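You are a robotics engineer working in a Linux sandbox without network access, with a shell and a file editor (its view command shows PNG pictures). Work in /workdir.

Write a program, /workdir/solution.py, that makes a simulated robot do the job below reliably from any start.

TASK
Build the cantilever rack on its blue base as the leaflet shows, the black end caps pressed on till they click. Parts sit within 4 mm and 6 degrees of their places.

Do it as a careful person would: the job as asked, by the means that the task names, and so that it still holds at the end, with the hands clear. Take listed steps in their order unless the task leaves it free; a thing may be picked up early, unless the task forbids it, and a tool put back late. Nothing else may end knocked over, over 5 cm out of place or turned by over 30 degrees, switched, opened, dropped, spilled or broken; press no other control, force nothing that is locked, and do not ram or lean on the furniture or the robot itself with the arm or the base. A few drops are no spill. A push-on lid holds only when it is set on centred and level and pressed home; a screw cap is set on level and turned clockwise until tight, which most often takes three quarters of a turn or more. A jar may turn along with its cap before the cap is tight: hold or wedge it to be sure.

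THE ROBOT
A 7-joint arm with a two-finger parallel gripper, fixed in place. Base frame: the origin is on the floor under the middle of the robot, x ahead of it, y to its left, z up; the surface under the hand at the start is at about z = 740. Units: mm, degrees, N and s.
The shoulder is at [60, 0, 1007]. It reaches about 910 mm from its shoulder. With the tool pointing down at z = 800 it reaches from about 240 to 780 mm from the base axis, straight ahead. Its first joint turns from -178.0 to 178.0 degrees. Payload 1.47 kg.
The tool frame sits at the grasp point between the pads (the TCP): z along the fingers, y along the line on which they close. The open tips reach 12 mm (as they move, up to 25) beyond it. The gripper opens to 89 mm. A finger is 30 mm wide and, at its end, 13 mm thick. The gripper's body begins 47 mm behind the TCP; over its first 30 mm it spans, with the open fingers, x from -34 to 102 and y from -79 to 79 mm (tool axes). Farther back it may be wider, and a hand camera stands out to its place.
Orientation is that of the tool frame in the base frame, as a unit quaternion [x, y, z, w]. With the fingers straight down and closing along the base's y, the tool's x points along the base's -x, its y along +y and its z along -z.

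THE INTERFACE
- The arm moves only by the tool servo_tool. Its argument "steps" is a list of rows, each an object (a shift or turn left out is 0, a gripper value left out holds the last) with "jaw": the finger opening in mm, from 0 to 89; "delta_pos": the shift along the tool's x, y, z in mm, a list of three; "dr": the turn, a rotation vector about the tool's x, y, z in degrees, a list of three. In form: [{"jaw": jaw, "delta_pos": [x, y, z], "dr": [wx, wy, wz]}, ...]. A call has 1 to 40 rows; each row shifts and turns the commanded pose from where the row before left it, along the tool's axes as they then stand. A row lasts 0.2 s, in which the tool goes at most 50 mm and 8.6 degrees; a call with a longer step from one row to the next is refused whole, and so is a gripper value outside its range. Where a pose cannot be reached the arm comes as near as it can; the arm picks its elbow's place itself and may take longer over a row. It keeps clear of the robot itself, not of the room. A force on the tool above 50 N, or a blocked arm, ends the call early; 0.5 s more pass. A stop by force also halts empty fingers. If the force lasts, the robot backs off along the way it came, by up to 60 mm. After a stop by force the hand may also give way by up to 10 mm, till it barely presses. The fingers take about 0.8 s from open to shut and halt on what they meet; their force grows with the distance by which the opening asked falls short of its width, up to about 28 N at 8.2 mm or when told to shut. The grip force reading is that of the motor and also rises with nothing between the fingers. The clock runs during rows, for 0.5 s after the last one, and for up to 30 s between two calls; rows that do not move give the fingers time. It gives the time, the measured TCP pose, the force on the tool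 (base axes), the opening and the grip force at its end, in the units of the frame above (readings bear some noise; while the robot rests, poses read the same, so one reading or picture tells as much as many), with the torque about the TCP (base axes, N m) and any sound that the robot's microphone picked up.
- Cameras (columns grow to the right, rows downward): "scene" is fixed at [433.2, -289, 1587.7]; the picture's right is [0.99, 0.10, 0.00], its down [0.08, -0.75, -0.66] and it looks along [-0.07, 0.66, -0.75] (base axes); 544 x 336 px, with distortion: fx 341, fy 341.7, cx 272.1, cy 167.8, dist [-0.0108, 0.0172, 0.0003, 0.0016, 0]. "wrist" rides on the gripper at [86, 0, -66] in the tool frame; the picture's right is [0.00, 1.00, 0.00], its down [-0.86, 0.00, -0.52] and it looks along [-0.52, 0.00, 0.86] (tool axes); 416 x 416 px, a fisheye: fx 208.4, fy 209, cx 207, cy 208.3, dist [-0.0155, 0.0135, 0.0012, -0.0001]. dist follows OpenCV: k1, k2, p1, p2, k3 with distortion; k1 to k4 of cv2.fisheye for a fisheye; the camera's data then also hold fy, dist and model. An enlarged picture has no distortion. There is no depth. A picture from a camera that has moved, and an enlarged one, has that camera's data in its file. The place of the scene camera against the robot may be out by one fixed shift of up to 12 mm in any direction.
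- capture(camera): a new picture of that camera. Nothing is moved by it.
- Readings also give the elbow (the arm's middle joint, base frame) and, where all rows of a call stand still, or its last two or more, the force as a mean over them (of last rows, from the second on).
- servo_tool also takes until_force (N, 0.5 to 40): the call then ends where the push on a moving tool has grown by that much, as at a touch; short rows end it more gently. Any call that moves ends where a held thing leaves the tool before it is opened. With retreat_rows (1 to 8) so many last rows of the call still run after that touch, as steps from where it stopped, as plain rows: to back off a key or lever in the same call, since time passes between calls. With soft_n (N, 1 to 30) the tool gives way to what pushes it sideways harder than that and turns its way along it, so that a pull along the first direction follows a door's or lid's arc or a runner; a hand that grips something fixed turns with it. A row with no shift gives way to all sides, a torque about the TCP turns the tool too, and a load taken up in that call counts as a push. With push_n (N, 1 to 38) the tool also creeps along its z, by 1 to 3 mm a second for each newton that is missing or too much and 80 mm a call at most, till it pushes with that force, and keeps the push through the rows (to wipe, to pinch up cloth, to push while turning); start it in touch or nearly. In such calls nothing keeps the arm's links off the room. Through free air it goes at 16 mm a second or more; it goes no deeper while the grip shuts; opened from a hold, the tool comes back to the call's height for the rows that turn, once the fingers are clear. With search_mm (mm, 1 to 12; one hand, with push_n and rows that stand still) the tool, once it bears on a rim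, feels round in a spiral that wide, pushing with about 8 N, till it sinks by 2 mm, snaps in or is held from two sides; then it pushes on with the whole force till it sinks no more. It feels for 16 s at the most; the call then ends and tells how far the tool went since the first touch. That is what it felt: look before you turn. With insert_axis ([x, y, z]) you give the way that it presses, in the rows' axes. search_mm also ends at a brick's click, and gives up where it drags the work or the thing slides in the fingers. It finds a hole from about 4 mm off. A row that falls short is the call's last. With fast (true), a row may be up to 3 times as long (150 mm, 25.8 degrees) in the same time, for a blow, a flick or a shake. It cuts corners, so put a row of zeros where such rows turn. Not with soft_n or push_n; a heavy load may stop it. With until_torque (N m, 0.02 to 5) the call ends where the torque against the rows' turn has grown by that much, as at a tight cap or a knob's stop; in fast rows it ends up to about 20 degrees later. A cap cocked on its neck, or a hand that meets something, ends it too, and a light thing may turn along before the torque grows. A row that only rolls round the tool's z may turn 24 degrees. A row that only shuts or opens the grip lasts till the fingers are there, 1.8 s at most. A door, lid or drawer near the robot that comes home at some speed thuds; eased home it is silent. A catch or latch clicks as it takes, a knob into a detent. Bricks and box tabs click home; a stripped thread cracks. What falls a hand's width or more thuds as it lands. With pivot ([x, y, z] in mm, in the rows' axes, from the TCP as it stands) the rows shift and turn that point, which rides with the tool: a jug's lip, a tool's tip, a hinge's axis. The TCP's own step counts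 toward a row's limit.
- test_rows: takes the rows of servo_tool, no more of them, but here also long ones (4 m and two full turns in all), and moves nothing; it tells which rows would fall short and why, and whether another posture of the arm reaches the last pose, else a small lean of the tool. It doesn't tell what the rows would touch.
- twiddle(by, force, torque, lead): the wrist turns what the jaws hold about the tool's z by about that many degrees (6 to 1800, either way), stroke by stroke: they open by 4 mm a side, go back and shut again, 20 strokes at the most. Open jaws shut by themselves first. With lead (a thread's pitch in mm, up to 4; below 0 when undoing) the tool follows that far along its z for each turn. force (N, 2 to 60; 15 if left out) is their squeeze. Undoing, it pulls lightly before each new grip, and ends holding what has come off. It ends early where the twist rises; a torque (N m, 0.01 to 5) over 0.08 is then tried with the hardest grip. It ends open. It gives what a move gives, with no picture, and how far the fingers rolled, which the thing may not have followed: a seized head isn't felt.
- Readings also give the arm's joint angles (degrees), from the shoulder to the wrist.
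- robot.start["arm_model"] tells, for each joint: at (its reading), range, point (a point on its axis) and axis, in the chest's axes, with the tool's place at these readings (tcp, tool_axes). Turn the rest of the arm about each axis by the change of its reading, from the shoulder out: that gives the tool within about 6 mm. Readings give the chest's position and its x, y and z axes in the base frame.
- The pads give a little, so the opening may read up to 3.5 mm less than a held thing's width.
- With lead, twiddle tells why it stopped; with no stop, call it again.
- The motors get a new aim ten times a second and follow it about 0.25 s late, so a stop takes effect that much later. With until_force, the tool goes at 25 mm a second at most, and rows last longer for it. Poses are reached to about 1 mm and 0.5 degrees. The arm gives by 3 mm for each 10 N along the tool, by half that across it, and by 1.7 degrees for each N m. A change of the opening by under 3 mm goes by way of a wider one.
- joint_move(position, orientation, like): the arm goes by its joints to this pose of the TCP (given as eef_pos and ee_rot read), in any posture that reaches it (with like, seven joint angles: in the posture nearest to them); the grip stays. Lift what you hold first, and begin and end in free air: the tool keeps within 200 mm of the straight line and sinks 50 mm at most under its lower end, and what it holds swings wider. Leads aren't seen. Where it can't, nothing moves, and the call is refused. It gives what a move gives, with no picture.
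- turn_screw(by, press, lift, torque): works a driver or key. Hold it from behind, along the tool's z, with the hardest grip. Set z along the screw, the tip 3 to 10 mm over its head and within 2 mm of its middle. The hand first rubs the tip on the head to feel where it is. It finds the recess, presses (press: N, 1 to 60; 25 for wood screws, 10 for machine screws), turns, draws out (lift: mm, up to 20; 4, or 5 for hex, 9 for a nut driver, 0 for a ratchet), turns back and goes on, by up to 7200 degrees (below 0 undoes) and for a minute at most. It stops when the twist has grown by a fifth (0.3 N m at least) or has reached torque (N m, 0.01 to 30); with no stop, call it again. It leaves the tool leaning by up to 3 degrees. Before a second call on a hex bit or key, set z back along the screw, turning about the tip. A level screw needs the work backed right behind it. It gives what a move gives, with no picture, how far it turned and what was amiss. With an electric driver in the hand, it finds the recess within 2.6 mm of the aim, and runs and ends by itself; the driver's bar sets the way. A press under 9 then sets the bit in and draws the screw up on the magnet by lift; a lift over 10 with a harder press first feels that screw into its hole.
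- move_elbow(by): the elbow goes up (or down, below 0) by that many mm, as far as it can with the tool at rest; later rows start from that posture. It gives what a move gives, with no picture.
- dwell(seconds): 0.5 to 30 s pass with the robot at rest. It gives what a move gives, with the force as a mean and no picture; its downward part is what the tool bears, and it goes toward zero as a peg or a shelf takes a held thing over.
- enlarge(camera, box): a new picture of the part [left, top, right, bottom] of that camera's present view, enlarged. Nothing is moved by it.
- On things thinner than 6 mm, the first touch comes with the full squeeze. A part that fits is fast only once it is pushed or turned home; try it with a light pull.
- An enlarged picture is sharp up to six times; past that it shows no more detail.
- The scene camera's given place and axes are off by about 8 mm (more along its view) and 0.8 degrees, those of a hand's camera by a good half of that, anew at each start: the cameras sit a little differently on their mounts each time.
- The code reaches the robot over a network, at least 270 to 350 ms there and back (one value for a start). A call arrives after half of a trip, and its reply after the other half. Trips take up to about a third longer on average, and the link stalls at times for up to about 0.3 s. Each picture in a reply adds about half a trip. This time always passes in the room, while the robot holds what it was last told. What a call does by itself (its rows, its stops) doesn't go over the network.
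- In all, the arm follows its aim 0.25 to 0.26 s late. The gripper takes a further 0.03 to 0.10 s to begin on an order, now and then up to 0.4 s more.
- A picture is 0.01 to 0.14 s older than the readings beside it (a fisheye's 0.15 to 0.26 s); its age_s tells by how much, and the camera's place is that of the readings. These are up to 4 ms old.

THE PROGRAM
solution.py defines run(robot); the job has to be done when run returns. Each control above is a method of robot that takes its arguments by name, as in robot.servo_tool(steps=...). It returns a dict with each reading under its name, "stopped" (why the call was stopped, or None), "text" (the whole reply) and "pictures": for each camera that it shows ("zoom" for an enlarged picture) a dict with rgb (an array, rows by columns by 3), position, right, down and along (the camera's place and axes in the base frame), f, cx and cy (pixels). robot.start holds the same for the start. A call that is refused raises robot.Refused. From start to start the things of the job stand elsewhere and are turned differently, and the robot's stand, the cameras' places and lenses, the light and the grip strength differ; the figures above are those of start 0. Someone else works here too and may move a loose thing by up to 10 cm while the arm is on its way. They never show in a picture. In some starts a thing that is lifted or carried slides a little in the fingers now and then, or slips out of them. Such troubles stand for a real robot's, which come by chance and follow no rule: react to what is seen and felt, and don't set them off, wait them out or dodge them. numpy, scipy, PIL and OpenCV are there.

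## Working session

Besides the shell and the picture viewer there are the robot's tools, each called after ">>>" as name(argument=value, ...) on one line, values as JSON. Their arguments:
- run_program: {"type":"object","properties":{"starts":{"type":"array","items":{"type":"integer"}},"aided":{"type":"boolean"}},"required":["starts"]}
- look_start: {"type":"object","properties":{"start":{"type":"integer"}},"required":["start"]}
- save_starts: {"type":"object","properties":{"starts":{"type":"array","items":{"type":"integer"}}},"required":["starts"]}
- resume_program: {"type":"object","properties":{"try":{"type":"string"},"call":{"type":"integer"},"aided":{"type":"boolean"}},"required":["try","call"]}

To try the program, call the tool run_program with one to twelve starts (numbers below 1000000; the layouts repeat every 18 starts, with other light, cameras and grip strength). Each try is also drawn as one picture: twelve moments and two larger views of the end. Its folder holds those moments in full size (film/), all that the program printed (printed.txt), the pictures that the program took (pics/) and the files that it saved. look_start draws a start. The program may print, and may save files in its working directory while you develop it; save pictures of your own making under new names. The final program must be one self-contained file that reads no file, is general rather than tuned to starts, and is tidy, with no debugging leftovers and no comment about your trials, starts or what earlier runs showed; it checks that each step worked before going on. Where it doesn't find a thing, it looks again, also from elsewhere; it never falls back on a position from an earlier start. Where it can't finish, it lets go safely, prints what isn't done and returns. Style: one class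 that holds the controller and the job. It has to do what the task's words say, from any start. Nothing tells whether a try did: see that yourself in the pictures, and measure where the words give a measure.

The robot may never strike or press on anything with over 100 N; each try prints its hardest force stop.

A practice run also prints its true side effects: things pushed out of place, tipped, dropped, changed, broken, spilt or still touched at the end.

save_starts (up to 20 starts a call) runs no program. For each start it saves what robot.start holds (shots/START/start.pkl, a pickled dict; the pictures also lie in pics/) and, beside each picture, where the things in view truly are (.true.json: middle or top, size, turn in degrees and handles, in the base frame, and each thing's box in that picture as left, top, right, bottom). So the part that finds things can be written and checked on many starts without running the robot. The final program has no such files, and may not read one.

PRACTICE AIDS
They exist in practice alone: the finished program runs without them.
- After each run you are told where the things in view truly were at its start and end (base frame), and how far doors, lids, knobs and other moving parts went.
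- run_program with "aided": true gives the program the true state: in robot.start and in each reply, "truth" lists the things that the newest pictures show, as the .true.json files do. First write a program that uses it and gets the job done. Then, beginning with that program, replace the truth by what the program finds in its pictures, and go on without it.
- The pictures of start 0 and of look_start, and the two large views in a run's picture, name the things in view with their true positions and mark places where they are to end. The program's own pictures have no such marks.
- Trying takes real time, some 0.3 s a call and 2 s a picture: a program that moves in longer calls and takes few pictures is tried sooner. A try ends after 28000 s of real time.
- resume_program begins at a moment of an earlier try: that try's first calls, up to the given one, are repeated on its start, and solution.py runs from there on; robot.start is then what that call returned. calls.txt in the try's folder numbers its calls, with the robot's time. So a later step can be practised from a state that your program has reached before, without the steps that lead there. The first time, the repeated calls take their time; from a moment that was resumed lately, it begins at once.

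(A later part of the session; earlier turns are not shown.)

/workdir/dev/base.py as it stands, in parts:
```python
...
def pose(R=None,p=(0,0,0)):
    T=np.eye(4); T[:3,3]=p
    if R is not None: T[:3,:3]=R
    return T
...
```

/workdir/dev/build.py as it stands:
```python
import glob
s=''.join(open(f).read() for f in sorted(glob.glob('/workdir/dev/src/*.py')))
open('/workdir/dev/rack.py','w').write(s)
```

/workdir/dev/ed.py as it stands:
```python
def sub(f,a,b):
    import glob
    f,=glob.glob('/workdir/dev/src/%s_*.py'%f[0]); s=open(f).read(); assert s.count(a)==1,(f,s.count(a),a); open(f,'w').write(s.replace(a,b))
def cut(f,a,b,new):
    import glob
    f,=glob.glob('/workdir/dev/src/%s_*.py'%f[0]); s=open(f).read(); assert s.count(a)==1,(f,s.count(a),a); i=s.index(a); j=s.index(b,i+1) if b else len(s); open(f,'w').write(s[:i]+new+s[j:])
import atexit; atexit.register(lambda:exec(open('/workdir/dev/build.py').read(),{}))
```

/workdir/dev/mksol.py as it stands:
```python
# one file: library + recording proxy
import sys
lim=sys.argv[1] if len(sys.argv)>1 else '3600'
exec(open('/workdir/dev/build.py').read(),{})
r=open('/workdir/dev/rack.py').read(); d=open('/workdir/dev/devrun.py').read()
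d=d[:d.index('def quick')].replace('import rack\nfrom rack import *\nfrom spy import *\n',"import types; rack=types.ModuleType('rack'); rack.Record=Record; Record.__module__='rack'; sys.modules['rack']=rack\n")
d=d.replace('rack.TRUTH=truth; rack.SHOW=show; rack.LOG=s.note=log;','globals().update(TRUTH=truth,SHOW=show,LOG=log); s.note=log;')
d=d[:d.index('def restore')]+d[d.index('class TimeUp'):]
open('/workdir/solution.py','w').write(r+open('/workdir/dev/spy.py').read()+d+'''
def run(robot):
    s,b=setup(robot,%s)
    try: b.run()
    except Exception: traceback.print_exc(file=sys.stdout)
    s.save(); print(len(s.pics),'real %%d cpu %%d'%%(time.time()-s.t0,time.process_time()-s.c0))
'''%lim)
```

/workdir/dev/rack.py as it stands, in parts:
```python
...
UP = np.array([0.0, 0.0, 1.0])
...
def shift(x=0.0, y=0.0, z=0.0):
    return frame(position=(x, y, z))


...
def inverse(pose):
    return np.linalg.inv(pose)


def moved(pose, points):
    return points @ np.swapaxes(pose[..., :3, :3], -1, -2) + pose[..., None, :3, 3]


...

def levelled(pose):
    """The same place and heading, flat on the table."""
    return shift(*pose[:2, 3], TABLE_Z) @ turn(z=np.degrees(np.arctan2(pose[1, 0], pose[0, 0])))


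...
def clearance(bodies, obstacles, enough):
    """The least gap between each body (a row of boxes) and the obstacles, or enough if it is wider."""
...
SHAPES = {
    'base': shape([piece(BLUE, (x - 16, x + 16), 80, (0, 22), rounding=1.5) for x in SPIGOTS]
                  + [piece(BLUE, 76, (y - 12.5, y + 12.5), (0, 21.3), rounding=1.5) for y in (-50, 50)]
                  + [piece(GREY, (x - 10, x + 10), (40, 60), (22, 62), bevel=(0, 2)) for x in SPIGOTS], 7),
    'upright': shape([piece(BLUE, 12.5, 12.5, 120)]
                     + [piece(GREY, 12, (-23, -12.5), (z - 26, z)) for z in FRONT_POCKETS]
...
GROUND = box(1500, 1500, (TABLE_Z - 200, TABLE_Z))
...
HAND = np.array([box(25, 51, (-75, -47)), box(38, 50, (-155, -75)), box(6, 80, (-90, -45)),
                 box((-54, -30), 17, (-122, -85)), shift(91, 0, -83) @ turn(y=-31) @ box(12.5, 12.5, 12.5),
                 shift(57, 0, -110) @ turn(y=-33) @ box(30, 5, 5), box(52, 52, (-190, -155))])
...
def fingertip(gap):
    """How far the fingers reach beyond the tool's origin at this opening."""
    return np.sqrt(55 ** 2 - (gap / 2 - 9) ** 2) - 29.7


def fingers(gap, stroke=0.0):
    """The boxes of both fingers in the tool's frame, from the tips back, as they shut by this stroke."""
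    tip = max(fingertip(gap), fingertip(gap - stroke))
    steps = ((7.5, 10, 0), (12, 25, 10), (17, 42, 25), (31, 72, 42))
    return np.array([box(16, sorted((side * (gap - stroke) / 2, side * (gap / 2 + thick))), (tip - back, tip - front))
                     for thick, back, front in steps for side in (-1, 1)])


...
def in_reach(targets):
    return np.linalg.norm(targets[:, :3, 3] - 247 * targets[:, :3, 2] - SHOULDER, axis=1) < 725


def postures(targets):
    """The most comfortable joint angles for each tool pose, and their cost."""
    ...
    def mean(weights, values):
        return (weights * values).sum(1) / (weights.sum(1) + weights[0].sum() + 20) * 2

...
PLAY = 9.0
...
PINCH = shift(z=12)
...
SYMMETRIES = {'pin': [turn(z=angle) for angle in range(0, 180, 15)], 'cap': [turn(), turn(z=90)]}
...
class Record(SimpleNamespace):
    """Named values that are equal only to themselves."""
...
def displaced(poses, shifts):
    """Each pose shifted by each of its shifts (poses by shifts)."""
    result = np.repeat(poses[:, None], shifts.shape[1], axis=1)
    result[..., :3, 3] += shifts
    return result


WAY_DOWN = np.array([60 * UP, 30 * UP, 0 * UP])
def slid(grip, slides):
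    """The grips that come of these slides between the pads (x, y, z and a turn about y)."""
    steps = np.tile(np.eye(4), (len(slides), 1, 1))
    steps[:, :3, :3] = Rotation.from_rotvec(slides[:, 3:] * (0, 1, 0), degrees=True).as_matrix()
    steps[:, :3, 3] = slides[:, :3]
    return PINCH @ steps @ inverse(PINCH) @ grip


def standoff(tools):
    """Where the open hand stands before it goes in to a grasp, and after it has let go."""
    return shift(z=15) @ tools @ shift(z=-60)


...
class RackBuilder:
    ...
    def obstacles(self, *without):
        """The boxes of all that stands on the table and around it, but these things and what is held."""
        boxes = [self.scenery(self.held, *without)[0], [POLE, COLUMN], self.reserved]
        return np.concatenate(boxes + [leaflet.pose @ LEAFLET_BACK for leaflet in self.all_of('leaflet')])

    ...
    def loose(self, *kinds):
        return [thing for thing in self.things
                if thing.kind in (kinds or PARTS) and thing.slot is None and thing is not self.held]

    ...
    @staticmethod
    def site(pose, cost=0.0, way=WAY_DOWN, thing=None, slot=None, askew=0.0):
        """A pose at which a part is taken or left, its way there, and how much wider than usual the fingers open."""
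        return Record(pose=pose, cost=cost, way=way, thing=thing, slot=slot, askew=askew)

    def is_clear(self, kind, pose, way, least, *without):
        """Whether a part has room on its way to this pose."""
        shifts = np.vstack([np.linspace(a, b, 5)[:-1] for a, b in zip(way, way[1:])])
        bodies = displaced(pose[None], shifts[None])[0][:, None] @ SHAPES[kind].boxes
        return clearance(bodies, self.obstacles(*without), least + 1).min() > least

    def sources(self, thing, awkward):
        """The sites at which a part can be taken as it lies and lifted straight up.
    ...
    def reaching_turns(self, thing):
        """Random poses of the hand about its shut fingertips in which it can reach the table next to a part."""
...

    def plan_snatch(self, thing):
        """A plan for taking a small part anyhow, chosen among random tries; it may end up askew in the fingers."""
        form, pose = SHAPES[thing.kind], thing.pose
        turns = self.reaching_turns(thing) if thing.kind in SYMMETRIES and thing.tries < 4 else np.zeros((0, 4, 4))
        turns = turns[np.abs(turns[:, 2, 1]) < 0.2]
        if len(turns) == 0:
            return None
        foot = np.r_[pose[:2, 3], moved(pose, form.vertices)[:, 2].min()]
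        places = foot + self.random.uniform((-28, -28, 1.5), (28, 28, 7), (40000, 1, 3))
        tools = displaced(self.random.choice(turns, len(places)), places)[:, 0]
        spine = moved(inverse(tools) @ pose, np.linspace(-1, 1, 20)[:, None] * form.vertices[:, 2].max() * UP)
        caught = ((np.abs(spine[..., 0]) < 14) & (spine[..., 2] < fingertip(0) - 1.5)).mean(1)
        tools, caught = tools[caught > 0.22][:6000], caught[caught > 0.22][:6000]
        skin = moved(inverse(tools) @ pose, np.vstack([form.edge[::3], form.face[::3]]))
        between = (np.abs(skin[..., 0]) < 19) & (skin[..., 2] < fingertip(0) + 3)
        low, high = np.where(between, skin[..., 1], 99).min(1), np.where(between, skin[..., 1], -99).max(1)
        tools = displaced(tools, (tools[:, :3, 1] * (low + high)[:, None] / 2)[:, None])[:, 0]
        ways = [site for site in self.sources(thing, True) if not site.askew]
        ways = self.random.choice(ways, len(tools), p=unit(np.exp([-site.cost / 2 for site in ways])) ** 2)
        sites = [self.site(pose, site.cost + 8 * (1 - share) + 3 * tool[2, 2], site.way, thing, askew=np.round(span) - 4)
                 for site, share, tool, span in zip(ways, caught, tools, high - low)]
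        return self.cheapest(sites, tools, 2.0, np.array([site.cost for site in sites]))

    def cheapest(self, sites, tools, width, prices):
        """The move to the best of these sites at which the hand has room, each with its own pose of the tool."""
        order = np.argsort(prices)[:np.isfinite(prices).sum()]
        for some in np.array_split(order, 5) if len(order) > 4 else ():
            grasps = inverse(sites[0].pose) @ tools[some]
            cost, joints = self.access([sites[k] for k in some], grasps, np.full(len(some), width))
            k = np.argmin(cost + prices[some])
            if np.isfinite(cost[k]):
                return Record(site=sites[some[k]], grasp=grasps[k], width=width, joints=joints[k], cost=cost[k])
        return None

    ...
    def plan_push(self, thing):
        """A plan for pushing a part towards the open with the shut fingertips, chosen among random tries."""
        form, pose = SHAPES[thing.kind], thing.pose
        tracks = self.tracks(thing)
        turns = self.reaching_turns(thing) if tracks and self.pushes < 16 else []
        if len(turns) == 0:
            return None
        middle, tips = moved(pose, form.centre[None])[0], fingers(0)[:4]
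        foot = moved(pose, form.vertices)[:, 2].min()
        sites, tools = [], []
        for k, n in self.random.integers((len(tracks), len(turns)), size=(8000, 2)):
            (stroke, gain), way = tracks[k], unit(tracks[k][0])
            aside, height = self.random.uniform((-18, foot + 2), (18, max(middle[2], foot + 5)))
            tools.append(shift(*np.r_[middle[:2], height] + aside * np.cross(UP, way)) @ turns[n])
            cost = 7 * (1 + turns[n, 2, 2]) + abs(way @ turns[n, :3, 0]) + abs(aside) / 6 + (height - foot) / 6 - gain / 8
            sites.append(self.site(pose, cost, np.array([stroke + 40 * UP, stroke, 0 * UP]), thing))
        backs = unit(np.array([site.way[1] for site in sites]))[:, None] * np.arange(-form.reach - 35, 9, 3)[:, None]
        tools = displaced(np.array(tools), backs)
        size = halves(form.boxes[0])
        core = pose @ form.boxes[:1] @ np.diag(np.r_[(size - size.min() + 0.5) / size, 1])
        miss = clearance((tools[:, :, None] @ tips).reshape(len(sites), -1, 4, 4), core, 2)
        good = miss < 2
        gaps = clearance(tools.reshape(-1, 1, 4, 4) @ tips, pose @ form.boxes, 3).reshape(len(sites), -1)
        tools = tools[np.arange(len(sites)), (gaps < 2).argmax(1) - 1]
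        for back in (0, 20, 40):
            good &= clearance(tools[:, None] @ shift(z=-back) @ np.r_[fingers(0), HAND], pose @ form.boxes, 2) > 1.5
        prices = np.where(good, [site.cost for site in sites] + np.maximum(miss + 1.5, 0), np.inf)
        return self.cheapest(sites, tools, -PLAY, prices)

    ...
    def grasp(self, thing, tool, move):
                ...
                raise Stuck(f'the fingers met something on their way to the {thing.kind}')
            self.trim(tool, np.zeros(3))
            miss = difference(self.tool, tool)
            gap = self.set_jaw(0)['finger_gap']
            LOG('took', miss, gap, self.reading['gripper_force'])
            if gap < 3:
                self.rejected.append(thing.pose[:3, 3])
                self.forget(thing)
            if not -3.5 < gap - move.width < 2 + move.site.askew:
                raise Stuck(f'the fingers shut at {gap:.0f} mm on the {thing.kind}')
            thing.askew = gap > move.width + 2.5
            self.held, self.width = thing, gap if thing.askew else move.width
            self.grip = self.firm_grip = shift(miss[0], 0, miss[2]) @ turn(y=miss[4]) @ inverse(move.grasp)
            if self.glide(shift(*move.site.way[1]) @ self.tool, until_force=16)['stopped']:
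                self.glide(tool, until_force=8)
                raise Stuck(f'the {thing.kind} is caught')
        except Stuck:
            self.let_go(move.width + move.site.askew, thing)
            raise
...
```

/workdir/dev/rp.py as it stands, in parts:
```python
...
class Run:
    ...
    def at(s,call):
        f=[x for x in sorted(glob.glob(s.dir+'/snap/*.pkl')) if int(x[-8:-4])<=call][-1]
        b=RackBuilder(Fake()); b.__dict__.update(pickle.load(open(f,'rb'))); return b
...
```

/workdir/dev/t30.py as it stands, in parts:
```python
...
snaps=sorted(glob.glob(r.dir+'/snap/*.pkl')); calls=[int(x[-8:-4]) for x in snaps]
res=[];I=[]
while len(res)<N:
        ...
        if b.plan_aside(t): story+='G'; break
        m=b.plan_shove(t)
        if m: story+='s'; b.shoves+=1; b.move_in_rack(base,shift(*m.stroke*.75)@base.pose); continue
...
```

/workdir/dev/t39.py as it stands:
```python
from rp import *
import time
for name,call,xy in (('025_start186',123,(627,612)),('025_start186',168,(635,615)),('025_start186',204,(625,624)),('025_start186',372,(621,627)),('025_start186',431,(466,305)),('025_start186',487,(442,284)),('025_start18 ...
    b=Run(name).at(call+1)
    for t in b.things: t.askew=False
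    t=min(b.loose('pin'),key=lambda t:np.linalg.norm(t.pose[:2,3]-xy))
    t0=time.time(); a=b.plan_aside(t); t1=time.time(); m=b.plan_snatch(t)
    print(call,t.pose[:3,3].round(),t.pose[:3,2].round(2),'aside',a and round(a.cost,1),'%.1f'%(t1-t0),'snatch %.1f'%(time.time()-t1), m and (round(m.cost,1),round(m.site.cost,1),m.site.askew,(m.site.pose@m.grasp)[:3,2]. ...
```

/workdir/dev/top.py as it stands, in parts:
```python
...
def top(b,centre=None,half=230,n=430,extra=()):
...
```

```bash
cd /workdir/dev; export OMP_NUM_THREADS=1 OPENBLAS_NUM_THREADS=1; cat > /tmp/e.py <<'E'
from ed import *
sub('a',"""def levelled(pose):""",'''def motions(shifts, turns):
    """The poses that make these shifts and turn by these rotation vectors."""
    poses = np.tile(np.eye(4), (len(turns), 1, 1))
    poses[:, :3, :3], poses[:, :3, 3] = Rotation.from_rotvec(turns, degrees=True).as_matrix(), shifts
    return poses


def levelled(pose):''')
cut('e',"    steps = np.tile(np.eye(4), (len(slides), 1, 1))","\n\ndef standoff","""    return PINCH @ motions(slides[:, :3], slides[:, 3:] * (0, 1, 0)) @ inverse(PINCH) @ grip
""")
cut('i',"    def plan_snatch(","    def cheapest(",'''    def straddle(self, thing, tools):
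        """These poses of the hand, centred on a small part.

        With each come the part's span between the fingers, the share of its length that they catch, and the room to spare.
        """
        form, local = SHAPES[thing.kind], inverse(tools) @ thing.pose
        spine = moved(local, np.linspace(-1, 1, 20)[:, None] * form.vertices[:, 2].max() * UP)
        caught = ((np.abs(spine[..., 0]) < 14) & (spine[..., 2] < fingertip(0) - 1.5)).mean(1)
        good = np.flatnonzero((caught > 0.2) & (np.abs(tools[:, 2, 1]) < 0.25) & in_reach(tools))[:3000]
        skin = moved(local[good], np.vstack([form.edge[::3], form.face[::3]]))
        between = (np.abs(skin[..., 0]) < 19) & (skin[..., 2] < fingertip(0) + 3)
        low, high = np.where(between, skin[..., 1], 99).min(1), np.where(between, skin[..., 1], -99).max(1)
        tools, spans = tools[good], np.ceil(high - low).astype(int)
        tools[:, :3, 3] += tools[:, :3, 1] * (low + high)[:, None] / 2
        jaws = np.array([np.r_[fingers(span + 5, span + 3), HAND] for span in range(50)])[spans]
        return tools, spans, caught[good], clearance(tools[:, None] @ jaws, np.concatenate([self.obstacles(thing), [GROUND]]), 3)

    def plan_snatch(self, thing):
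        """A plan for taking a small part anyhow, bred from random tries; it may end up askew in the fingers."""
        turns = self.reaching_turns(thing) if thing.kind in SYMMETRIES and thing.tries < 4 else []
        if len(turns) == 0:
            return None
        foot = np.r_[thing.pose[:2, 3], moved(thing.pose, SHAPES[thing.kind].vertices)[:, 2].min()]
        places = foot + self.random.uniform((-28, -28, 1.5), (28, 28, 7), (40000, 1, 3))
        broods = [self.straddle(thing, displaced(self.random.choice(turns, len(places)), places)[:, 0])]
        for spread in (2.5, 1.5, 1, 0.7):
            tools, _, caught, room = broods[-1]
            parents = np.repeat(tools[np.argsort(-room - caught)[:150]], 20, axis=0) @ shift(z=fingertip(0))
            changes = motions(*self.random.normal(0, spread, (2, len(parents), 3)) * [[[1]], [[1.5]]])
            broods.append(self.straddle(thing, parents @ changes @ shift(z=-fingertip(0))))
        tools, spans, caught, room = (np.concatenate(column) for column in zip(*broods))
        ways = [site for site in self.sources(thing, True) if not site.askew]
        odds = np.exp([-site.cost / 2 for site in ways])
        sites = [self.site(thing.pose, site.cost, site.way, thing, askew=span + 3 - PLAY)
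                 for site, span in zip(self.random.choice(ways, len(tools), p=odds / odds.sum()), spans)]
        prices = [site.cost for site in sites] + 3 * tools[:, 2, 2] - 8 * caught - room
        return self.cheapest(sites, tools, 2.0, np.where(room > 1.2, prices, np.inf))

''')
E
PYTHONPATH=. python3 /tmp/e.py; python3 t39.py
```

```text
123 [627. 612. 749.] [-0.98 -0.22  0.02] aside None 2.1 snatch 1.0 (np.float64(2.1), 0, np.float64(33.0), array([-0.06,  0.92, -0.39]), array([ 1.  ,  0.05, -0.03])) True
168 [635. 615. 746.] [-0.95 -0.31  0.01] aside None 1.8 snatch 0.7 (np.float64(1.9), 0, np.float64(32.0), array([-0.01,  0.89, -0.46]), array([1.  , 0.02, 0.  ])) True
204 [626. 624. 748.] [-0.97 -0.25 -0.03] aside None 2.0 snatch 1.0 None True
372 [621. 627. 746.] [-0.88 -0.47 -0.01] aside None 1.8 snatch 0.5 None True
431 [433. 301. 749.] [-0.9  -0.43 -0.05] aside None 1.6 snatch 3.3 (np.float64(0.5), 0, np.float64(7.0), array([-0.51, -0.29, -0.81]), array([ 0.43, -0.9 ,  0.05])) True
487 [442. 284. 748.] [-0.98 -0.22 -0.04] aside None 1.6 snatch 2.6 None True
980 [443. 284. 749.] [-0.97 -0.23 -0.08] aside None 2.0 snatch 4.2 None True
123 [466. 317. 760.] [-0.04 -0.08  1.  ] aside 31.5 0.7 snatch 3.6 None True
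```

```bash
cd /workdir/dev; export OMP_NUM_THREADS=1 OPENBLAS_NUM_THREADS=1; cat > t40.py <<'E'
from rp import *
from top import top
import time
I=[]
for name,call,xy in (('025_start186',204,(625,624)),('025_start186',487,(442,284)),('025_start186',980,(442,284)),('025_start186',123,(467,317))):
    b=Run(name).at(call+1)
    for t in b.things: t.askew=False
    t=min(b.loose('pin'),key=lambda t:np.linalg.norm(t.pose[:2,3]-xy))
    st=b.straddle; last=[]
    def f(t,tools):
        o=st(t,tools); k=o[3].argmax(); print('  n',len(o[0]),'ok',(o[3]>1.2).sum(),'best',o[3][k].round(1),'span',o[1][k],'caught',o[2][k],o[0][k][:3,2].round(2)); last[:]=[o[0][k],o[1][k]]; return o
    b.straddle=f; print(call); m=b.plan_snatch(t); print(m and m.cost)
    I.append(top(b,t.pose[:3,3],90,400,last[0]@fingers(last[1]+5)[:4]))
cv2.imwrite('/tmp/m.png',np.hstack(I)[...,::-1])
E
python3 t40.py | grep -v " r [0-9]"
```

```text
204
  n 1576 ok 8 best 2.0 span 39 caught 0.45 [-0.15  0.94 -0.31]
  n 1259 ok 17 best 3.0 span 39 caught 0.25 [-0.12  0.93 -0.34]
  n 1663 ok 113 best 3.0 span 39 caught 0.35 [-0.12  0.92 -0.36]
  n 1731 ok 516 best 3.0 span 39 caught 0.25 [-0.12  0.92 -0.36]
  n 1688 ok 1259 best 3.0 span 39 caught 0.25 [-0.11  0.89 -0.45]
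None
487
  n 2200 ok 5 best 1.7 span 22 caught 0.25 [-0.46 -0.62 -0.63]
  n 1675 ok 5 best 1.8 span 29 caught 0.3 [-0.1  -0.17 -0.98]
  n 2147 ok 31 best 2.2 span 29 caught 0.25 [-0.11 -0.17 -0.98]
  n 2158 ok 226 best 2.5 span 28 caught 0.25 [-0.09 -0.14 -0.99]
  n 2071 ok 862 best 2.7 span 21 caught 0.25 [-0.47 -0.68 -0.57]
None
980
  n 3000 ok 36 best 3.0 span 21 caught 0.25 [-0.47 -0.65 -0.59]
  n 1684 ok 154 best 3.0 span 21 caught 0.25 [-0.54 -0.68 -0.5 ]
  n 1920 ok 916 best 3.0 span 26 caught 0.25 [-0.35 -0.81 -0.47]
  n 2081 ok 1926 best 3.0 span 33 caught 0.25 [-0.32 -0.83 -0.45]
  n 2645 ok 2580 best 3.0 span 30 caught 0.35 [-0.35 -0.84 -0.41]
None
123
  n 3000 ok 4 best 3.0 span 15 caught 0.8 [ 0.03  0.03 -1.  ]
  n 2484 ok 49 best 3.0 span 15 caught 0.3 [ 0.03 -0.02 -1.  ]
  n 2443 ok 596 best 3.0 span 15 caught 0.6 [ 0.11  0.05 -0.99]
  n 2369 ok 2070 best 3.0 span 15 caught 0.7 [ 0.01 -0.   -1.  ]
  n 2720 ok 2672 best 3.0 span 15 caught 0.8 [-0.04  0.07 -1.  ]
None
```

View /tmp/m.png

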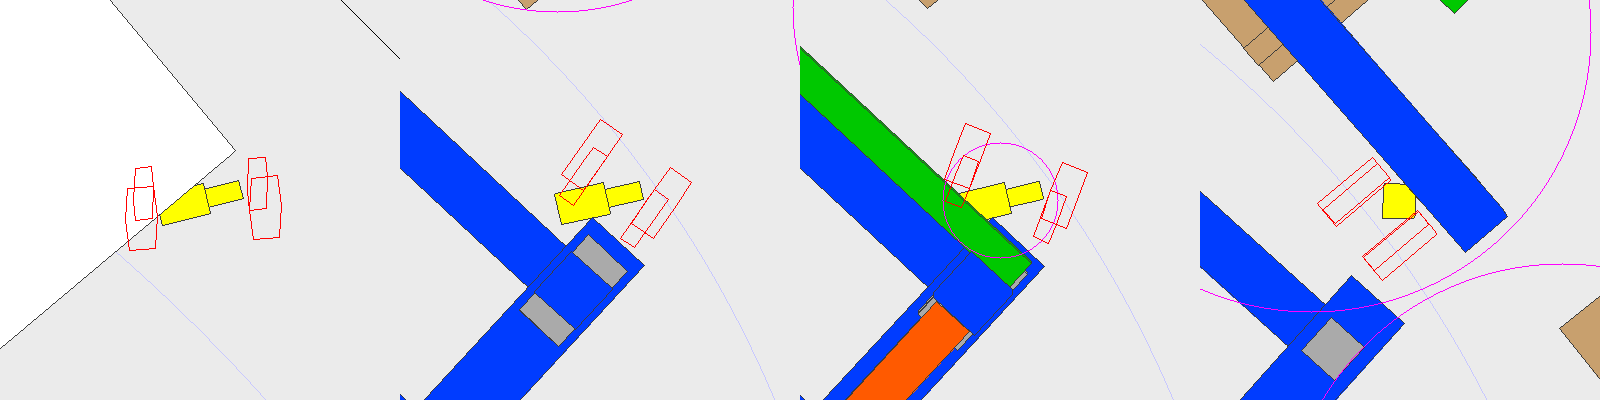

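```bash
cd /workdir/dev; export OMP_NUM_THREADS=1 OPENBLAS_NUM_THREADS=1; cat > /tmp/e.py <<'E'
from ed import *
cut('i',"    def site(pose,","    def is_clear",'''    def site(pose, cost=0.0, way=WAY_DOWN, thing=None, slot=None, askew=0.0, anyhow=False):
        """A pose at which a part is taken or left, its way there, and how much wider than usual the fingers open."""
        return Record(pose=pose, cost=cost, way=way, thing=thing, slot=slot, askew=askew, anyhow=anyhow)

''')
sub('i',"np.r_[fingers(span + 5, span + 3), HAND]","np.r_[fingers(span + 6, PLAY), HAND]")
sub('i',"""            parents = np.repeat(tools[np.argsort(-room - caught)[:150]], 20, axis=0) @ shift(z=fingertip(0))
""","""            parents = tools[np.argsort(-room - 3 * caught)[:400]]
            parents = np.repeat(parents[np.isfinite(postures(parents)[1])][:150], 20, axis=0) @ shift(z=fingertip(0))
""")
sub('i',"""        sites = [self.site(thing.pose, site.cost, site.way, thing, askew=span + 3 - PLAY)
                 for site, span in zip(self.random.choice(ways, len(tools), p=odds / odds.sum()), spans)]
""","""        sites = [self.site(thing.pose, site.cost, site.way, thing, anyhow=True)
                 for site in self.random.choice(ways, len(tools), p=odds / odds.sum())]
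""")
sub('i',"self.cheapest(sites, tools, 2.0, np.where","self.cheapest(sites, tools, spans + 6 - PLAY, np.where")
sub('i',"def cheapest(self, sites, tools, width, prices):","def cheapest(self, sites, tools, widths, prices):")
sub('i',"grasps, np.full(len(some), width))","grasps, widths[some])")
sub('i',"grasp=grasps[k], width=width, joints","grasp=grasps[k], width=widths[some[k]], joints")
sub('i',"self.cheapest(sites, tools, -PLAY, prices)","self.cheapest(sites, tools, np.full(len(sites), -PLAY), prices)")
sub('j',"""            if not -3.5 < gap - move.width < 2 + move.site.askew:
""","""            if gap < 3 or not (move.site.anyhow or -3.5 < gap - move.width < 2 + move.site.askew):
""")
sub('j',"thing.askew = gap > move.width + 2.5","thing.askew = move.site.anyhow or gap > move.width + 2.5")
E
PYTHONPATH=. python3 /tmp/e.py; sed -i 's/m.site.askew,/m.width,/' t39.py; python3 t39.py; sed -i "s/        m=b.plan_shove(t)/        if not NOS and b.plan_snatch(t): story+='NG'; break\n        m=b.plan_shove(t)/; s/^res=\[\];I=\[\]/res=[];I=[]; NOS=os.environ.get('NOS')/" t30.py; (python3 t30.py 025_start162 1 40 > /tmp/a1.txt &  python3 t30.py 025_start174 2 40 > /tmp/a2.txt; wait); grep -v " G$" /tmp/a1.txt /tmp/a2.txt
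```

```text
123 [627. 612. 749.] [-0.98 -0.22  0.02] aside None 2.0 snatch 1.2 (np.float64(2.2), 0, np.float64(36.0), array([-0.07,  0.91, -0.42]), array([ 1.  ,  0.06, -0.03])) True
168 [635. 615. 746.] [-0.95 -0.31  0.01] aside None 1.8 snatch 1.0 (np.float64(1.6), 0, np.float64(35.0), array([-0.01,  0.91, -0.42]), array([ 1.,  0., -0.])) True
204 [626. 624. 748.] [-0.97 -0.25 -0.03] aside None 2.0 snatch 1.2 None True
372 [621. 627. 746.] [-0.88 -0.47 -0.01] aside None 1.8 snatch 0.9 None True
431 [433. 301. 749.] [-0.9  -0.43 -0.05] aside None 1.6 snatch 3.0 (np.float64(2.6), 0, np.float64(13.0), array([-0.35, -0.33, -0.88]), array([-0.66,  0.75, -0.01])) True
487 [442. 284. 748.] [-0.98 -0.22 -0.04] aside None 1.7 snatch 2.5 (np.float64(0.6), 0, np.float64(31.0), array([-0.2 , -0.72, -0.66]), array([-0.97,  0.25,  0.03])) True
980 [443. 284. 749.] [-0.97 -0.23 -0.08] aside None 2.1 snatch 3.5 (np.float64(0.5), 3, np.float64(31.0), array([-0.23, -0.71, -0.66]), array([-0.95,  0.31,  0.  ])) True
123 [466. 317. 760.] [-0.04 -0.08  1.  ] aside 31.5 0.8 snatch 2.9 (np.float64(0.0), 3, np.float64(12.0), array([ 0.02,  0.01, -1.  ]), array([ 0.66, -0.75,  0.01])) True
/tmp/a1.txt:cap 17 [-31.  14.] pX
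/tmp/a1.txt:arm 10 [75. 94.] pG
/tmp/a1.txt:pin 8 [-162.   49.] NG
/tmp/a1.txt:pin 12 [-66.  87.] X
/tmp/a1.txt:pin 15 [-45. -81.] NG
/tmp/a1.txt:pin 15 [-119.  256.] NG
/tmp/a1.txt:pin 12 [170. -67.] NG
/tmp/a1.txt:pin 16 [ 36. -70.] NG
/tmp/a1.txt:cap 17 [ 111. -123.] NG
/tmp/a1.txt:pin 11 [157.  52.] NG
/tmp/a1.txt:pin 12 [138.  40.] NG
/tmp/a1.txt:pin 8 [26. 91.] sG
/tmp/a1.txt:pin 16 [-127.   86.] NG
/tmp/a1.txt:pin 15 [ 113. -126.] NG
/tmp/a1.txt:cap 17 [-20. -23.] pX
/tmp/a1.txt:pin 7 [-182.   60.] X
/tmp/a1.txt:pin 11 [ 68. 113.] NG
/tmp/a1.txt:36 of 40
/tmp/a2.txt:cap 18 [-32. -85.] NG
/tmp/a2.txt:cap 18 [40.  2.] X
/tmp/a2.txt:cap 18 [-152.  133.] NG
/tmp/a2.txt:pin 16 [141.  66.] X
/tmp/a2.txt:pin 16 [-148.   92.] NG
/tmp/a2.txt:cap 18 [-166.  110.] NG
/tmp/a2.txt:cap 18 [-66.  90.] NG
/tmp/a2.txt:cap 17 [54. 12.] X
/tmp/a2.txt:pin 16 [-83. -94.] NG
/tmp/a2.txt:pin 7 [-120.   88.] X
/tmp/a2.txt:cap 17 [149.  70.] NG
/tmp/a2.txt:pin 15 [-17.  82.] NG
/tmp/a2.txt:pin 12 [ 88. -88.] NG
/tmp/a2.txt:cap 17 [139. -53.] NG
/tmp/a2.txt:pin 7 [-134.   36.] sG
/tmp/a2.txt:cap 17 [-141.  -70.] NG
/tmp/a2.txt:arm 13 [-147.  -22.] pG
/tmp/a2.txt:pin 12 [ -61. -103.] NG
/tmp/a2.txt:pin 7 [-48.  90.] NG
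/tmp/a2.txt:cap 18 [-169.  -92.] NG
/tmp/a2.txt:pin 15 [ -68. -103.] NG
/tmp/a2.txt:36 of 40
```

```bash
cd /workdir/dev; export OMP_NUM_THREADS=1 OPENBLAS_NUM_THREADS=1; python3 build.py; grep -n "anyhow" rack.py | head -20; python3 -m pyflakes rack.py 2>&1 | head; python3 mksol.py 3300; ls -la ../solution.py; pgrep -fa "t30|t22" | head
```

```text
1446:    def site(pose, cost=0.0, way=WAY_DOWN, thing=None, slot=None, askew=0.0, anyhow=False):
1448:        return Record(pose=pose, cost=cost, way=way, thing=thing, slot=slot, askew=askew, anyhow=anyhow)
1690:        """A plan for taking a small part anyhow, bred from random tries; it may end up askew in the fingers."""
1706:        sites = [self.site(thing.pose, site.cost, site.way, thing, anyhow=True)
1985:            if gap < 3 or not (move.site.anyhow or -3.5 < gap - move.width < 2 + move.site.askew):
1987:            thing.askew = move.site.anyhow or gap > move.width + 2.5
python3.13: No module named pyflakes
-rw-r--r-- 1 agent agent 139701 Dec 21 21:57 ../solution.py
```

>>> run_program(starts=[204,179,194,203,192,182,183,188], aided=true)

```text
start 204: the program ran to its end; ended at 1843 s after 1001 calls; force stops 0; side effects: none; picture: runs/026_start204/film.png
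truly, at the start (base frame, mm): blue rack base middle [337.0, 273.0, 771.0], turned -42.0 degrees; blue upright middle [427.0, 393.0, 780.0], turned -139.0 degrees; blue upright middle [540.0, 163.0, 860.0], turned 49.0 degrees; orange arm middle [32.0, 513.0, 750.0], turned -176.0 degrees; yellow stop pin middle [703.0, 77.0, 759.0], turned 42.0 degrees; orange arm middle [267.0, 422.0, 753.0], turned 145.0 degrees; yellow stop pin middle [547.0, -27.0, 759.0], turned 43.0 degrees; orange arm middle [203.0, 425.0, 774.0], turned -43.0 degrees; yellow stop pin middle [467.0, 317.0, 759.0], turned 39.0 degrees; orange arm middle [172.0, 679.0, 750.0], turned -4.0 degrees; yellow stop pin middle [432.0, 123.0, 765.0], turned -27.0 degrees; orange arm middle [182.0, 509.0, 773.0], turned -40.0 degrees; yellow stop pin middle [311.0, 143.0, 759.0], turned 28.0 degrees; orange arm middle [154.0, 352.0, 751.0], turned 65.0 degrees; yellow stop pin middle [627.0, 612.0, 747.0], turned -78.0 degrees; green back tie middle [637.0, 371.0, 747.0], turned -40.0 degrees
truly, at the end (base frame, mm): blue rack base middle [337.0, 273.0, 771.0], turned -42.0 degrees; blue upright middle [436.0, 249.0, 882.0], turned -42.0 degrees; blue upright middle [303.0, 370.0, 882.0], turned -42.0 degrees; orange arm middle [262.0, 325.0, 798.0], turned -42.0 degrees; yellow stop pin middle [234.0, 295.0, 823.0], turned 21.0 degrees; orange arm middle [395.0, 202.0, 954.0], turned -42.0 degrees; yellow stop pin middle [368.0, 174.0, 901.0], turned 139.0 degrees; orange arm middle [395.0, 203.0, 876.0], turned -42.0 degrees; yellow stop pin middle [368.0, 173.0, 979.0], turned -39.0 degrees; orange arm middle [261.0, 324.0, 876.0], turned -42.0 degrees; yellow stop pin middle [369.0, 175.0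, 823.0], turned -110.0 degrees; orange arm middle [395.0, 204.0, 798.0], turned -42.0 degrees; yellow stop pin middle [234.0, 295.0, 901.0], turned -72.0 degrees; orange arm middle [261.0, 323.0, 954.0], turned -42.0 degrees; yellow stop pin middle [234.0, 294.0, 979.0], turned -133.0 degrees; green back tie middle [383.0, 324.0, 917.0], turned -42.0 degrees
The rack is built.
207 real 1393 cpu 147

start 179: the program ran to its end; ended at 1431 s after 795 calls; force stops 0; side effects: none; picture: runs/026_start179/film.png
truly, at the start (base frame, mm): blue rack base middle [447.0, 177.0, 771.0], turned -93.0 degrees; blue upright middle [364.0, -36.0, 773.0], turned -86.0 degrees; blue upright middle [578.0, 32.0, 860.0], turned 42.0 degrees; orange arm middle [513.0, 480.0, 765.0], turned -131.0 degrees; yellow stop pin middle [438.0, 35.0, 759.0], turned 117.0 degrees; orange arm middle [327.0, 416.0, 757.0], turned -1.0 degrees; yellow stop pin middle [512.0, -287.0, 759.0], turned -56.0 degrees; orange arm middle [323.0, 321.0, 750.0], turned 129.0 degrees; yellow stop pin middle [684.0, -117.0, 759.0], turned 45.0 degrees; orange arm middle [404.0, 571.0, 750.0], turned -114.0 degrees; yellow stop pin middle [503.0, -171.0, 759.0], turned -141.0 degrees; orange arm middle [662.0, 409.0, 750.0], turned 172.0 degrees; yellow stop pin middle [342.0, -78.0, 759.0], turned -171.0 degrees; orange arm middle [486.0, 344.0, 772.0], turned 176.0 degrees; yellow stop pin middle [329.0, -154.0, 759.0], turned -56.0 degrees; green back tie middle [725.0, 131.0, 747.0], turned 56.0 degrees
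truly, at the end (base frame, mm): blue rack base middle [447.0, 177.0, 771.0], turned -93.0 degrees; blue upright middle [491.0, 85.0, 882.0], turned -93.0 degrees; blue upright middle [500.0, 265.0, 882.0], turned -93.0 degrees; orange arm middle [430.0, 88.0, 798.0], turned -93.0 degrees; yellow stop pin middle [389.0, 90.0, 979.0], turned -22.0 degrees; orange arm middle [438.0, 268.0, 876.0], turned -93.0 degrees; yellow stop pin middle [400.0, 269.0, 823.0], turned -36.0 degrees; orange arm middle [430.0, 88.0, 876.0], turned -93.0 degrees; yellow stop pin middle [391.0, 90.0, 823.0], turned -56.0 degrees; orange arm middle [439.0, 268.0, 798.0], turned -93.0 degrees; yellow stop pin middle [399.0, 270.0, 901.0], turned -165.0 degrees; orange arm middle [429.0, 88.0, 954.0], turned -93.0 degrees; yellow stop pin middle [398.0, 270.0, 979.0], turned 12.0 degrees; orange arm middle [437.0, 268.0, 954.0], turned -93.0 degrees; yellow stop pin middle [390.0, 90.0, 901.0], turned 78.0 degrees; green back tie middle [515.0, 174.0, 917.0], turned -93.0 degrees
The rack is built.
166 real 1102 cpu 90

start 194: the program ran to its end; ended at 1286 s after 738 calls; force stops 0; side effects: none; picture: runs/026_start194/film.png
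truly, at the start (base frame, mm): blue rack base middle [332.0, 305.0, 771.0], turned -44.0 degrees; blue upright middle [545.0, 24.0, 860.0], turned 130.0 degrees; blue upright middle [503.0, -52.0, 860.0], turned 133.0 degrees; orange arm middle [152.0, 504.0, 774.0], turned -179.0 degrees; yellow stop pin middle [494.0, 242.0, 759.0], turned -50.0 degrees; orange arm middle [243.0, 232.0, 750.0], turned 44.0 degrees; yellow stop pin middle [673.0, 106.0, 759.0], turned 100.0 degrees; orange arm middle [276.0, 461.0, 755.0], turned 117.0 degrees; yellow stop pin middle [647.0, 463.0, 759.0], turned -18.0 degrees; orange arm middle [207.0, 605.0, 774.0], turned -44.0 degrees; yellow stop pin middle [750.0, 375.0, 759.0], turned -28.0 degrees; orange arm middle [124.0, 658.0, 750.0], turned 106.0 degrees; yellow stop pin middle [420.0, 36.0, 759.0], turned 5.0 degrees; orange arm middle [50.0, 450.0, 759.0], turned 1.0 degrees; yellow stop pin middle [346.0, 117.0, 759.0], turned -37.0 degrees; green back tie middle [462.0, 390.0, 762.0], turned -29.0 degrees
truly, at the end (base frame, mm): blue rack base middle [332.0, 305.0, 771.0], turned -44.0 degrees; blue upright middle [302.0, 403.0, 882.0], turned -44.0 degrees; blue upright middle [431.0, 277.0, 882.0], turned -44.0 degrees; orange arm middle [388.0, 234.0, 798.0], turned -44.0 degrees; yellow stop pin middle [360.0, 204.0, 979.0], turned -69.0 degrees; orange arm middle [387.0, 232.0, 954.0], turned -44.0 degrees; yellow stop pin middle [231.0, 332.0, 823.0], turned 29.0 degrees; orange arm middle [388.0, 233.0, 876.0], turned -44.0 degrees; yellow stop pin middle [360.0, 205.0, 901.0], turned 68.0 degrees; orange arm middle [259.0, 360.0, 798.0], turned -44.0 degrees; yellow stop pin middle [231.0, 330.0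, 979.0], turned -121.0 degrees; orange arm middle [259.0, 359.0, 876.0], turned -44.0 degrees; yellow stop pin middle [361.0, 206.0, 823.0], turned 51.0 degrees; orange arm middle [258.0, 358.0, 954.0], turned -44.0 degrees; yellow stop pin middle [232.0, 330.0, 901.0], turned -168.0 degrees; green back tie middle [380.0, 354.0, 917.0], turned -44.0 degrees
The rack is built.
155 real 1037 cpu 106

start 203: the program ran to its end; ended at 1747 s after 924 calls; force stops 0; side effects: none; picture: runs/026_start203/film.png
truly, at the start (base frame, mm): blue rack base middle [336.0, 367.0, 771.0], turned -91.0 degrees; blue upright middle [428.0, 635.0, 860.0], turned 0.0 degrees; blue upright middle [749.0, 502.0, 860.0], turned 69.0 degrees; orange arm middle [-74.0, 309.0, 758.0], turned -7.0 degrees; yellow stop pin middle [472.0, 675.0, 759.0], turned 102.0 degrees; orange arm middle [-12.0, 581.0, 750.0], turned 3.0 degrees; yellow stop pin middle [779.0, 344.0, 759.0], turned -98.0 degrees; orange arm middle [178.0, 540.0, 750.0], turned -2.0 degrees; yellow stop pin middle [439.0, 527.0, 759.0], turned -67.0 degrees; orange arm middle [-138.0, 383.0, 750.0], turned 84.0 degrees; yellow stop pin middle [477.0, 336.0, 759.0], turned -120.0 degrees; orange arm middle [40.0, 498.0, 774.0], turned -7.0 degrees; yellow stop pin middle [460.0, 414.0, 759.0], turned 92.0 degrees; orange arm middle [-53.0, 490.0, 758.0], turned -90.0 degrees; yellow stop pin middle [691.0, 291.0, 759.0], turned 162.0 degrees; green back tie middle [309.0, 516.0, 762.0], turned 3.0 degrees
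truly, at the end (base frame, mm): blue rack base middle [337.0, 367.0, 771.0], turned -91.0 degrees; blue upright middle [386.0, 457.0, 882.0], turned -91.0 degrees; blue upright middle [384.0, 276.0, 882.0], turned -91.0 degrees; orange arm middle [322.0, 278.0, 954.0], turned -91.0 degrees; yellow stop pin middle [283.0, 277.0, 823.0], turned -54.0 degrees; orange arm middle [325.0, 458.0, 876.0], turned -91.0 degrees; yellow stop pin middle [284.0, 458.0, 979.0], turned -63.0 degrees; orange arm middle [324.0, 277.0, 798.0], turned -91.0 degrees; yellow stop pin middle [286.0, 458.0, 823.0], turned 119.0 degrees; orange arm middle [323.0, 277.0, 876.0], turned -91.0 degrees; yellow stop pin middle [282.0, 278.0, 979.0], turned -123.0 degrees; orange arm middle [326.0, 457.0, 798.0], turned -91.0 degrees; yellow stop pin middle [283.0, 278.0, 901.0], turned 47.0 degrees; orange arm middle [324.0, 457.0, 954.0], turned -91.0 degrees; yellow stop pin middle [285.0, 458.0, 901.0], turned -140.0 degrees; green back tie middle [405.0, 366.0, 917.0], turned -91.0 degrees
The rack is built.
198 real 1360 cpu 136

start 192: the program ran to its end; ended at 1551 s after 831 calls; force stops 0; side effects: none; picture: runs/026_start192/film.png
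truly, at the start (base frame, mm): blue rack base middle [199.0, 375.0, 771.0], turned 3.0 degrees; blue upright middle [389.0, 578.0, 878.0], turned 77.0 degrees; blue upright middle [565.0, 540.0, 860.0], turned -73.0 degrees; orange arm middle [-120.0, 305.0, 756.0], turned 92.0 degrees; yellow stop pin middle [427.0, 324.0, 759.0], turned -28.0 degrees; orange arm middle [0.0, 298.0, 750.0], turned 99.0 degrees; yellow stop pin middle [379.0, 287.0, 759.0], turned 128.0 degrees; orange arm middle [-148.0, 538.0, 758.0], turned -90.0 degrees; yellow stop pin middle [536.0, 435.0, 759.0], turned -103.0 degrees; orange arm middle [-195.0, 423.0, 750.0], turned -7.0 degrees; orange arm middle [-75.0, 529.0, 774.0], turned 0.0 degrees; yellow stop pin middle [503.0, 449.0, 759.0], turned -65.0 degrees; orange arm middle [47.0, 436.0, 750.0], turned 16.0 degrees; yellow stop pin middle [132.0, 255.0, 759.0], turned -56.0 degrees; green back tie middle [157.0, 559.0, 762.0], turned 166.0 degrees; green back tie middle [290.0, 700.0, 747.0], turned -6.0 degrees
truly, at the end (base frame, mm): blue rack base middle [199.0, 375.0, 771.0], turned 3.0 degrees; blue upright middle [107.0, 420.0, 882.0], turned 3.0 degrees; blue upright middle [287.0, 428.0, 882.0], turned 3.0 degrees; orange arm middle [290.0, 365.0, 954.0], turned 3.0 degrees; yellow stop pin middle [111.0, 319.0, 901.0], turned -93.0 degrees; orange arm middle [290.0, 367.0, 798.0], turned 3.0 degrees; yellow stop pin middle [112.0, 320.0, 823.0], turned -111.0 degrees; orange arm middle [110.0, 358.0, 876.0], turned 3.0 degrees; yellow stop pin middle [292.0, 328.0, 823.0], turned -36.0 degrees; orange arm middle [290.0, 366.0, 876.0], turned 3.0 degrees; yellow stop pin middle [292.0, 326.0, 979.0], turned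 53.0 degrees; orange arm middle [110.0, 359.0, 798.0], turned 3.0 degrees; yellow stop pin middle [292.0, 327.0, 901.0], turned 81.0 degrees; orange arm middle [110.0, 357.0, 954.0], turned 3.0 degrees; yellow stop pin middle [112.0, 318.0, 979.0], turned -58.0 degrees; green back tie middle [196.0, 445.0, 817.0], turned 3.0 degrees
The rack is built.
168 real 1239 cpu 162

start 182: the program ran to its end; ended at 1710 s after 953 calls; force stops 0; side effects: none; picture: runs/026_start182/film.png
truly, at the start (base frame, mm): blue rack base middle [332.0, 375.0, 771.0], turned -45.0 degrees; blue upright middle [487.0, 172.0, 785.0], turned -29.0 degrees; blue upright middle [595.0, 84.0, 860.0], turned 33.0 degrees; orange arm middle [148.0, 434.0, 759.0], turned 45.0 degrees; orange arm middle [79.0, 649.0, 750.0], turned -7.0 degrees; yellow stop pin middle [279.0, 265.0, 759.0], turned -27.0 degrees; orange arm middle [173.0, 720.0, 755.0], turned -140.0 degrees; yellow stop pin middle [568.0, 460.0, 759.0], turned -169.0 degrees; orange arm middle [341.0, 589.0, 750.0], turned -36.0 degrees; yellow stop pin middle [221.0, 308.0, 759.0], turned -79.0 degrees; orange arm middle [193.0, 577.0, 759.0], turned 141.0 degrees; yellow stop pin middle [682.0, 176.0, 759.0], turned -97.0 degrees; orange arm middle [197.0, 504.0, 759.0], turned 144.0 degrees; green back tie middle [661.0, 376.0, 747.0], turned -31.0 degrees; green back tie middle [466.0, 509.0, 762.0], turned -45.0 degrees; black end cap middle [519.0, 35.0, 750.0], turned 174.0 degrees
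truly, at the end (base frame, mm): blue rack base middle [332.0, 375.0, 771.0], turned -45.0 degrees; blue upright middle [431.0, 345.0, 882.0], turned -45.0 degrees; blue upright middle [303.0, 473.0, 882.0], turned -45.0 degrees; orange arm middle [387.0, 302.0, 876.0], turned -45.0 degrees; yellow stop pin middle [231.0, 401.0, 979.0], turned -18.0 degrees; orange arm middle [261.0, 430.0, 798.0], turned -45.0 degrees; yellow stop pin middle [359.0, 274.0, 979.0], turned 157.0 degrees; orange arm middle [388.0, 302.0, 798.0], turned -45.0 degrees; yellow stop pin middle [359.0, 274.0, 901.0], turned -157.0 degrees; orange arm middle [387.0, 301.0, 954.0], turned -45.0 degrees; yellow stop pin middle [232.0, 401.0, 901.0], turned -116.0 degrees; orange arm middle [260.0, 429.0, 876.0], turned -45.0 degrees; yellow stop pin middle [233.0, 402.0, 823.0], turned 1.0 degrees; orange arm middle [259.0, 428.0, 954.0], turned -45.0 degrees; green back tie middle [381.0, 423.0, 917.0], turned -45.0 degrees; green back tie middle [382.0, 424.0, 817.0], turned -45.0 degrees
The rack is built.
203 real 1304 cpu 138

start 183: the program ran to its end; ended at 3199 s after 1868 calls; force stops 0; side effects: none; picture: runs/026_start183/film.png
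truly, at the start (base frame, mm): blue rack base middle [135.0, 453.0, 771.0], turned -3.0 degrees; blue upright middle [507.0, 450.0, 860.0], turned -45.0 degrees; blue upright middle [413.0, 356.0, 860.0], turned -169.0 degrees; orange arm middle [-193.0, 408.0, 763.0], turned 23.0 degrees; yellow stop pin middle [498.0, 550.0, 759.0], turned -97.0 degrees; orange arm middle [-304.0, 528.0, 750.0], turned -173.0 degrees; yellow stop pin middle [453.0, 515.0, 759.0], turned 44.0 degrees; orange arm middle [-112.0, 455.0, 774.0], turned -3.0 degrees; yellow stop pin middle [497.0, 337.0, 759.0], turned -99.0 degrees; orange arm middle [-38.0, 336.0, 750.0], turned 83.0 degrees; yellow stop pin middle [316.0, 337.0, 759.0], turned 137.0 degrees; orange arm middle [-167.0, 570.0, 774.0], turned 140.0 degrees; yellow stop pin middle [437.0, 410.0, 759.0], turned -71.0 degrees; orange arm middle [-32.0, 624.0, 763.0], turned 28.0 degrees; yellow stop pin middle [217.0, 325.0, 759.0], turned 98.0 degrees; green back tie middle [228.0, 715.0, 747.0], turned -76.0 degrees
truly, at the end (base frame, mm): blue rack base middle [135.0, 453.0, 771.0], turned -3.0 degrees; blue upright middle [48.0, 507.0, 882.0], turned -3.0 degrees; blue upright middle [228.0, 496.0, 882.0], turned -3.0 degrees; orange arm middle [44.0, 445.0, 876.0], turned -3.0 degrees; yellow stop pin middle [222.0, 394.0, 979.0], turned -129.0 degrees; orange arm middle [45.0, 445.0, 954.0], turned -3.0 degrees; yellow stop pin middle [222.0, 396.0, 823.0], turned 101.0 degrees; orange arm middle [225.0, 435.0, 876.0], turned -3.0 degrees; yellow stop pin middle [42.0, 406.0, 823.0], turned -62.0 degrees; orange arm middle [44.0, 446.0, 798.0], turned -3.0 degrees; yellow stop pin middle [223.0, 395.0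, 901.0], turned -165.0 degrees; orange arm middle [224.0, 435.0, 798.0], turned -3.0 degrees; yellow stop pin middle [42.0, 406.0, 901.0], turned -108.0 degrees; orange arm middle [224.0, 434.0, 954.0], turned -3.0 degrees; yellow stop pin middle [43.0, 405.0, 979.0], turned 100.0 degrees; green back tie middle [139.0, 521.0, 917.0], turned -3.0 degrees
The rack is built.
485 real 2362 cpu 366

start 188: the program ran to its end; ended at 1640 s after 934 calls; force stops 0; side effects: none; picture: runs/026_start188/film.png
truly, at the start (base frame, mm): blue rack base middle [507.0, 226.0, 771.0], turned -87.0 degrees; blue upright middle [547.0, -153.0, 860.0], turned 35.0 degrees; blue upright middle [611.0, 192.0, 765.0], turned 159.0 degrees; orange arm middle [562.0, 548.0, 765.0], turned -95.0 degrees; yellow stop pin middle [394.0, 262.0, 759.0], turned -116.0 degrees; orange arm middle [467.0, 645.0, 755.0], turned -81.0 degrees; yellow stop pin middle [612.0, -193.0, 759.0], turned -78.0 degrees; orange arm middle [409.0, 491.0, 759.0], turned 98.0 degrees; yellow stop pin middle [406.0, 91.0, 759.0], turned -84.0 degrees; orange arm middle [689.0, 598.0, 750.0], turned 2.0 degrees; yellow stop pin middle [537.0, 344.0, 747.0], turned 101.0 degrees; orange arm middle [577.0, 476.0, 774.0], turned -112.0 degrees; yellow stop pin middle [731.0, -64.0, 759.0], turned 84.0 degrees; orange arm middle [555.0, 379.0, 754.0], turned 89.0 degrees; yellow stop pin middle [395.0, 227.0, 759.0], turned 81.0 degrees; green back tie middle [788.0, 129.0, 747.0], turned -104.0 degrees
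truly, at the end (base frame, mm): blue rack base middle [505.0, 219.0, 771.0], turned -85.0 degrees; blue upright middle [561.0, 133.0, 882.0], turned -85.0 degrees; blue upright middle [547.0, 313.0, 882.0], turned -85.0 degrees; orange arm middle [500.0, 128.0, 876.0], turned -85.0 degrees; yellow stop pin middle [462.0, 125.0, 823.0], turned -155.0 degrees; orange arm middle [485.0, 308.0, 876.0], turned -85.0 degrees; yellow stop pin middle [446.0, 305.0, 901.0], turned -52.0 degrees; orange arm middle [485.0, 308.0, 954.0], turned -85.0 degrees; yellow stop pin middle [460.0, 125.0, 979.0], turned -105.0 degrees; orange arm middle [501.0, 129.0, 798.0], turned -85.0 degrees; yellow stop pin middle [445.0, 305.0, 979.0], turned -139.0 degrees; orange arm middle [486.0, 308.0, 798.0], turned -85.0 degrees; yellow stop pin middle [461.0, 125.0, 901.0], turned 130.0 degrees; orange arm middle [499.0, 128.0, 954.0], turned -85.0 degrees; yellow stop pin middle [447.0, 305.0, 823.0], turned -33.0 degrees; green back tie middle [574.0, 224.0, 917.0], turned -85.0 degrees
The rack is built.
194 real 1297 cpu 149
```

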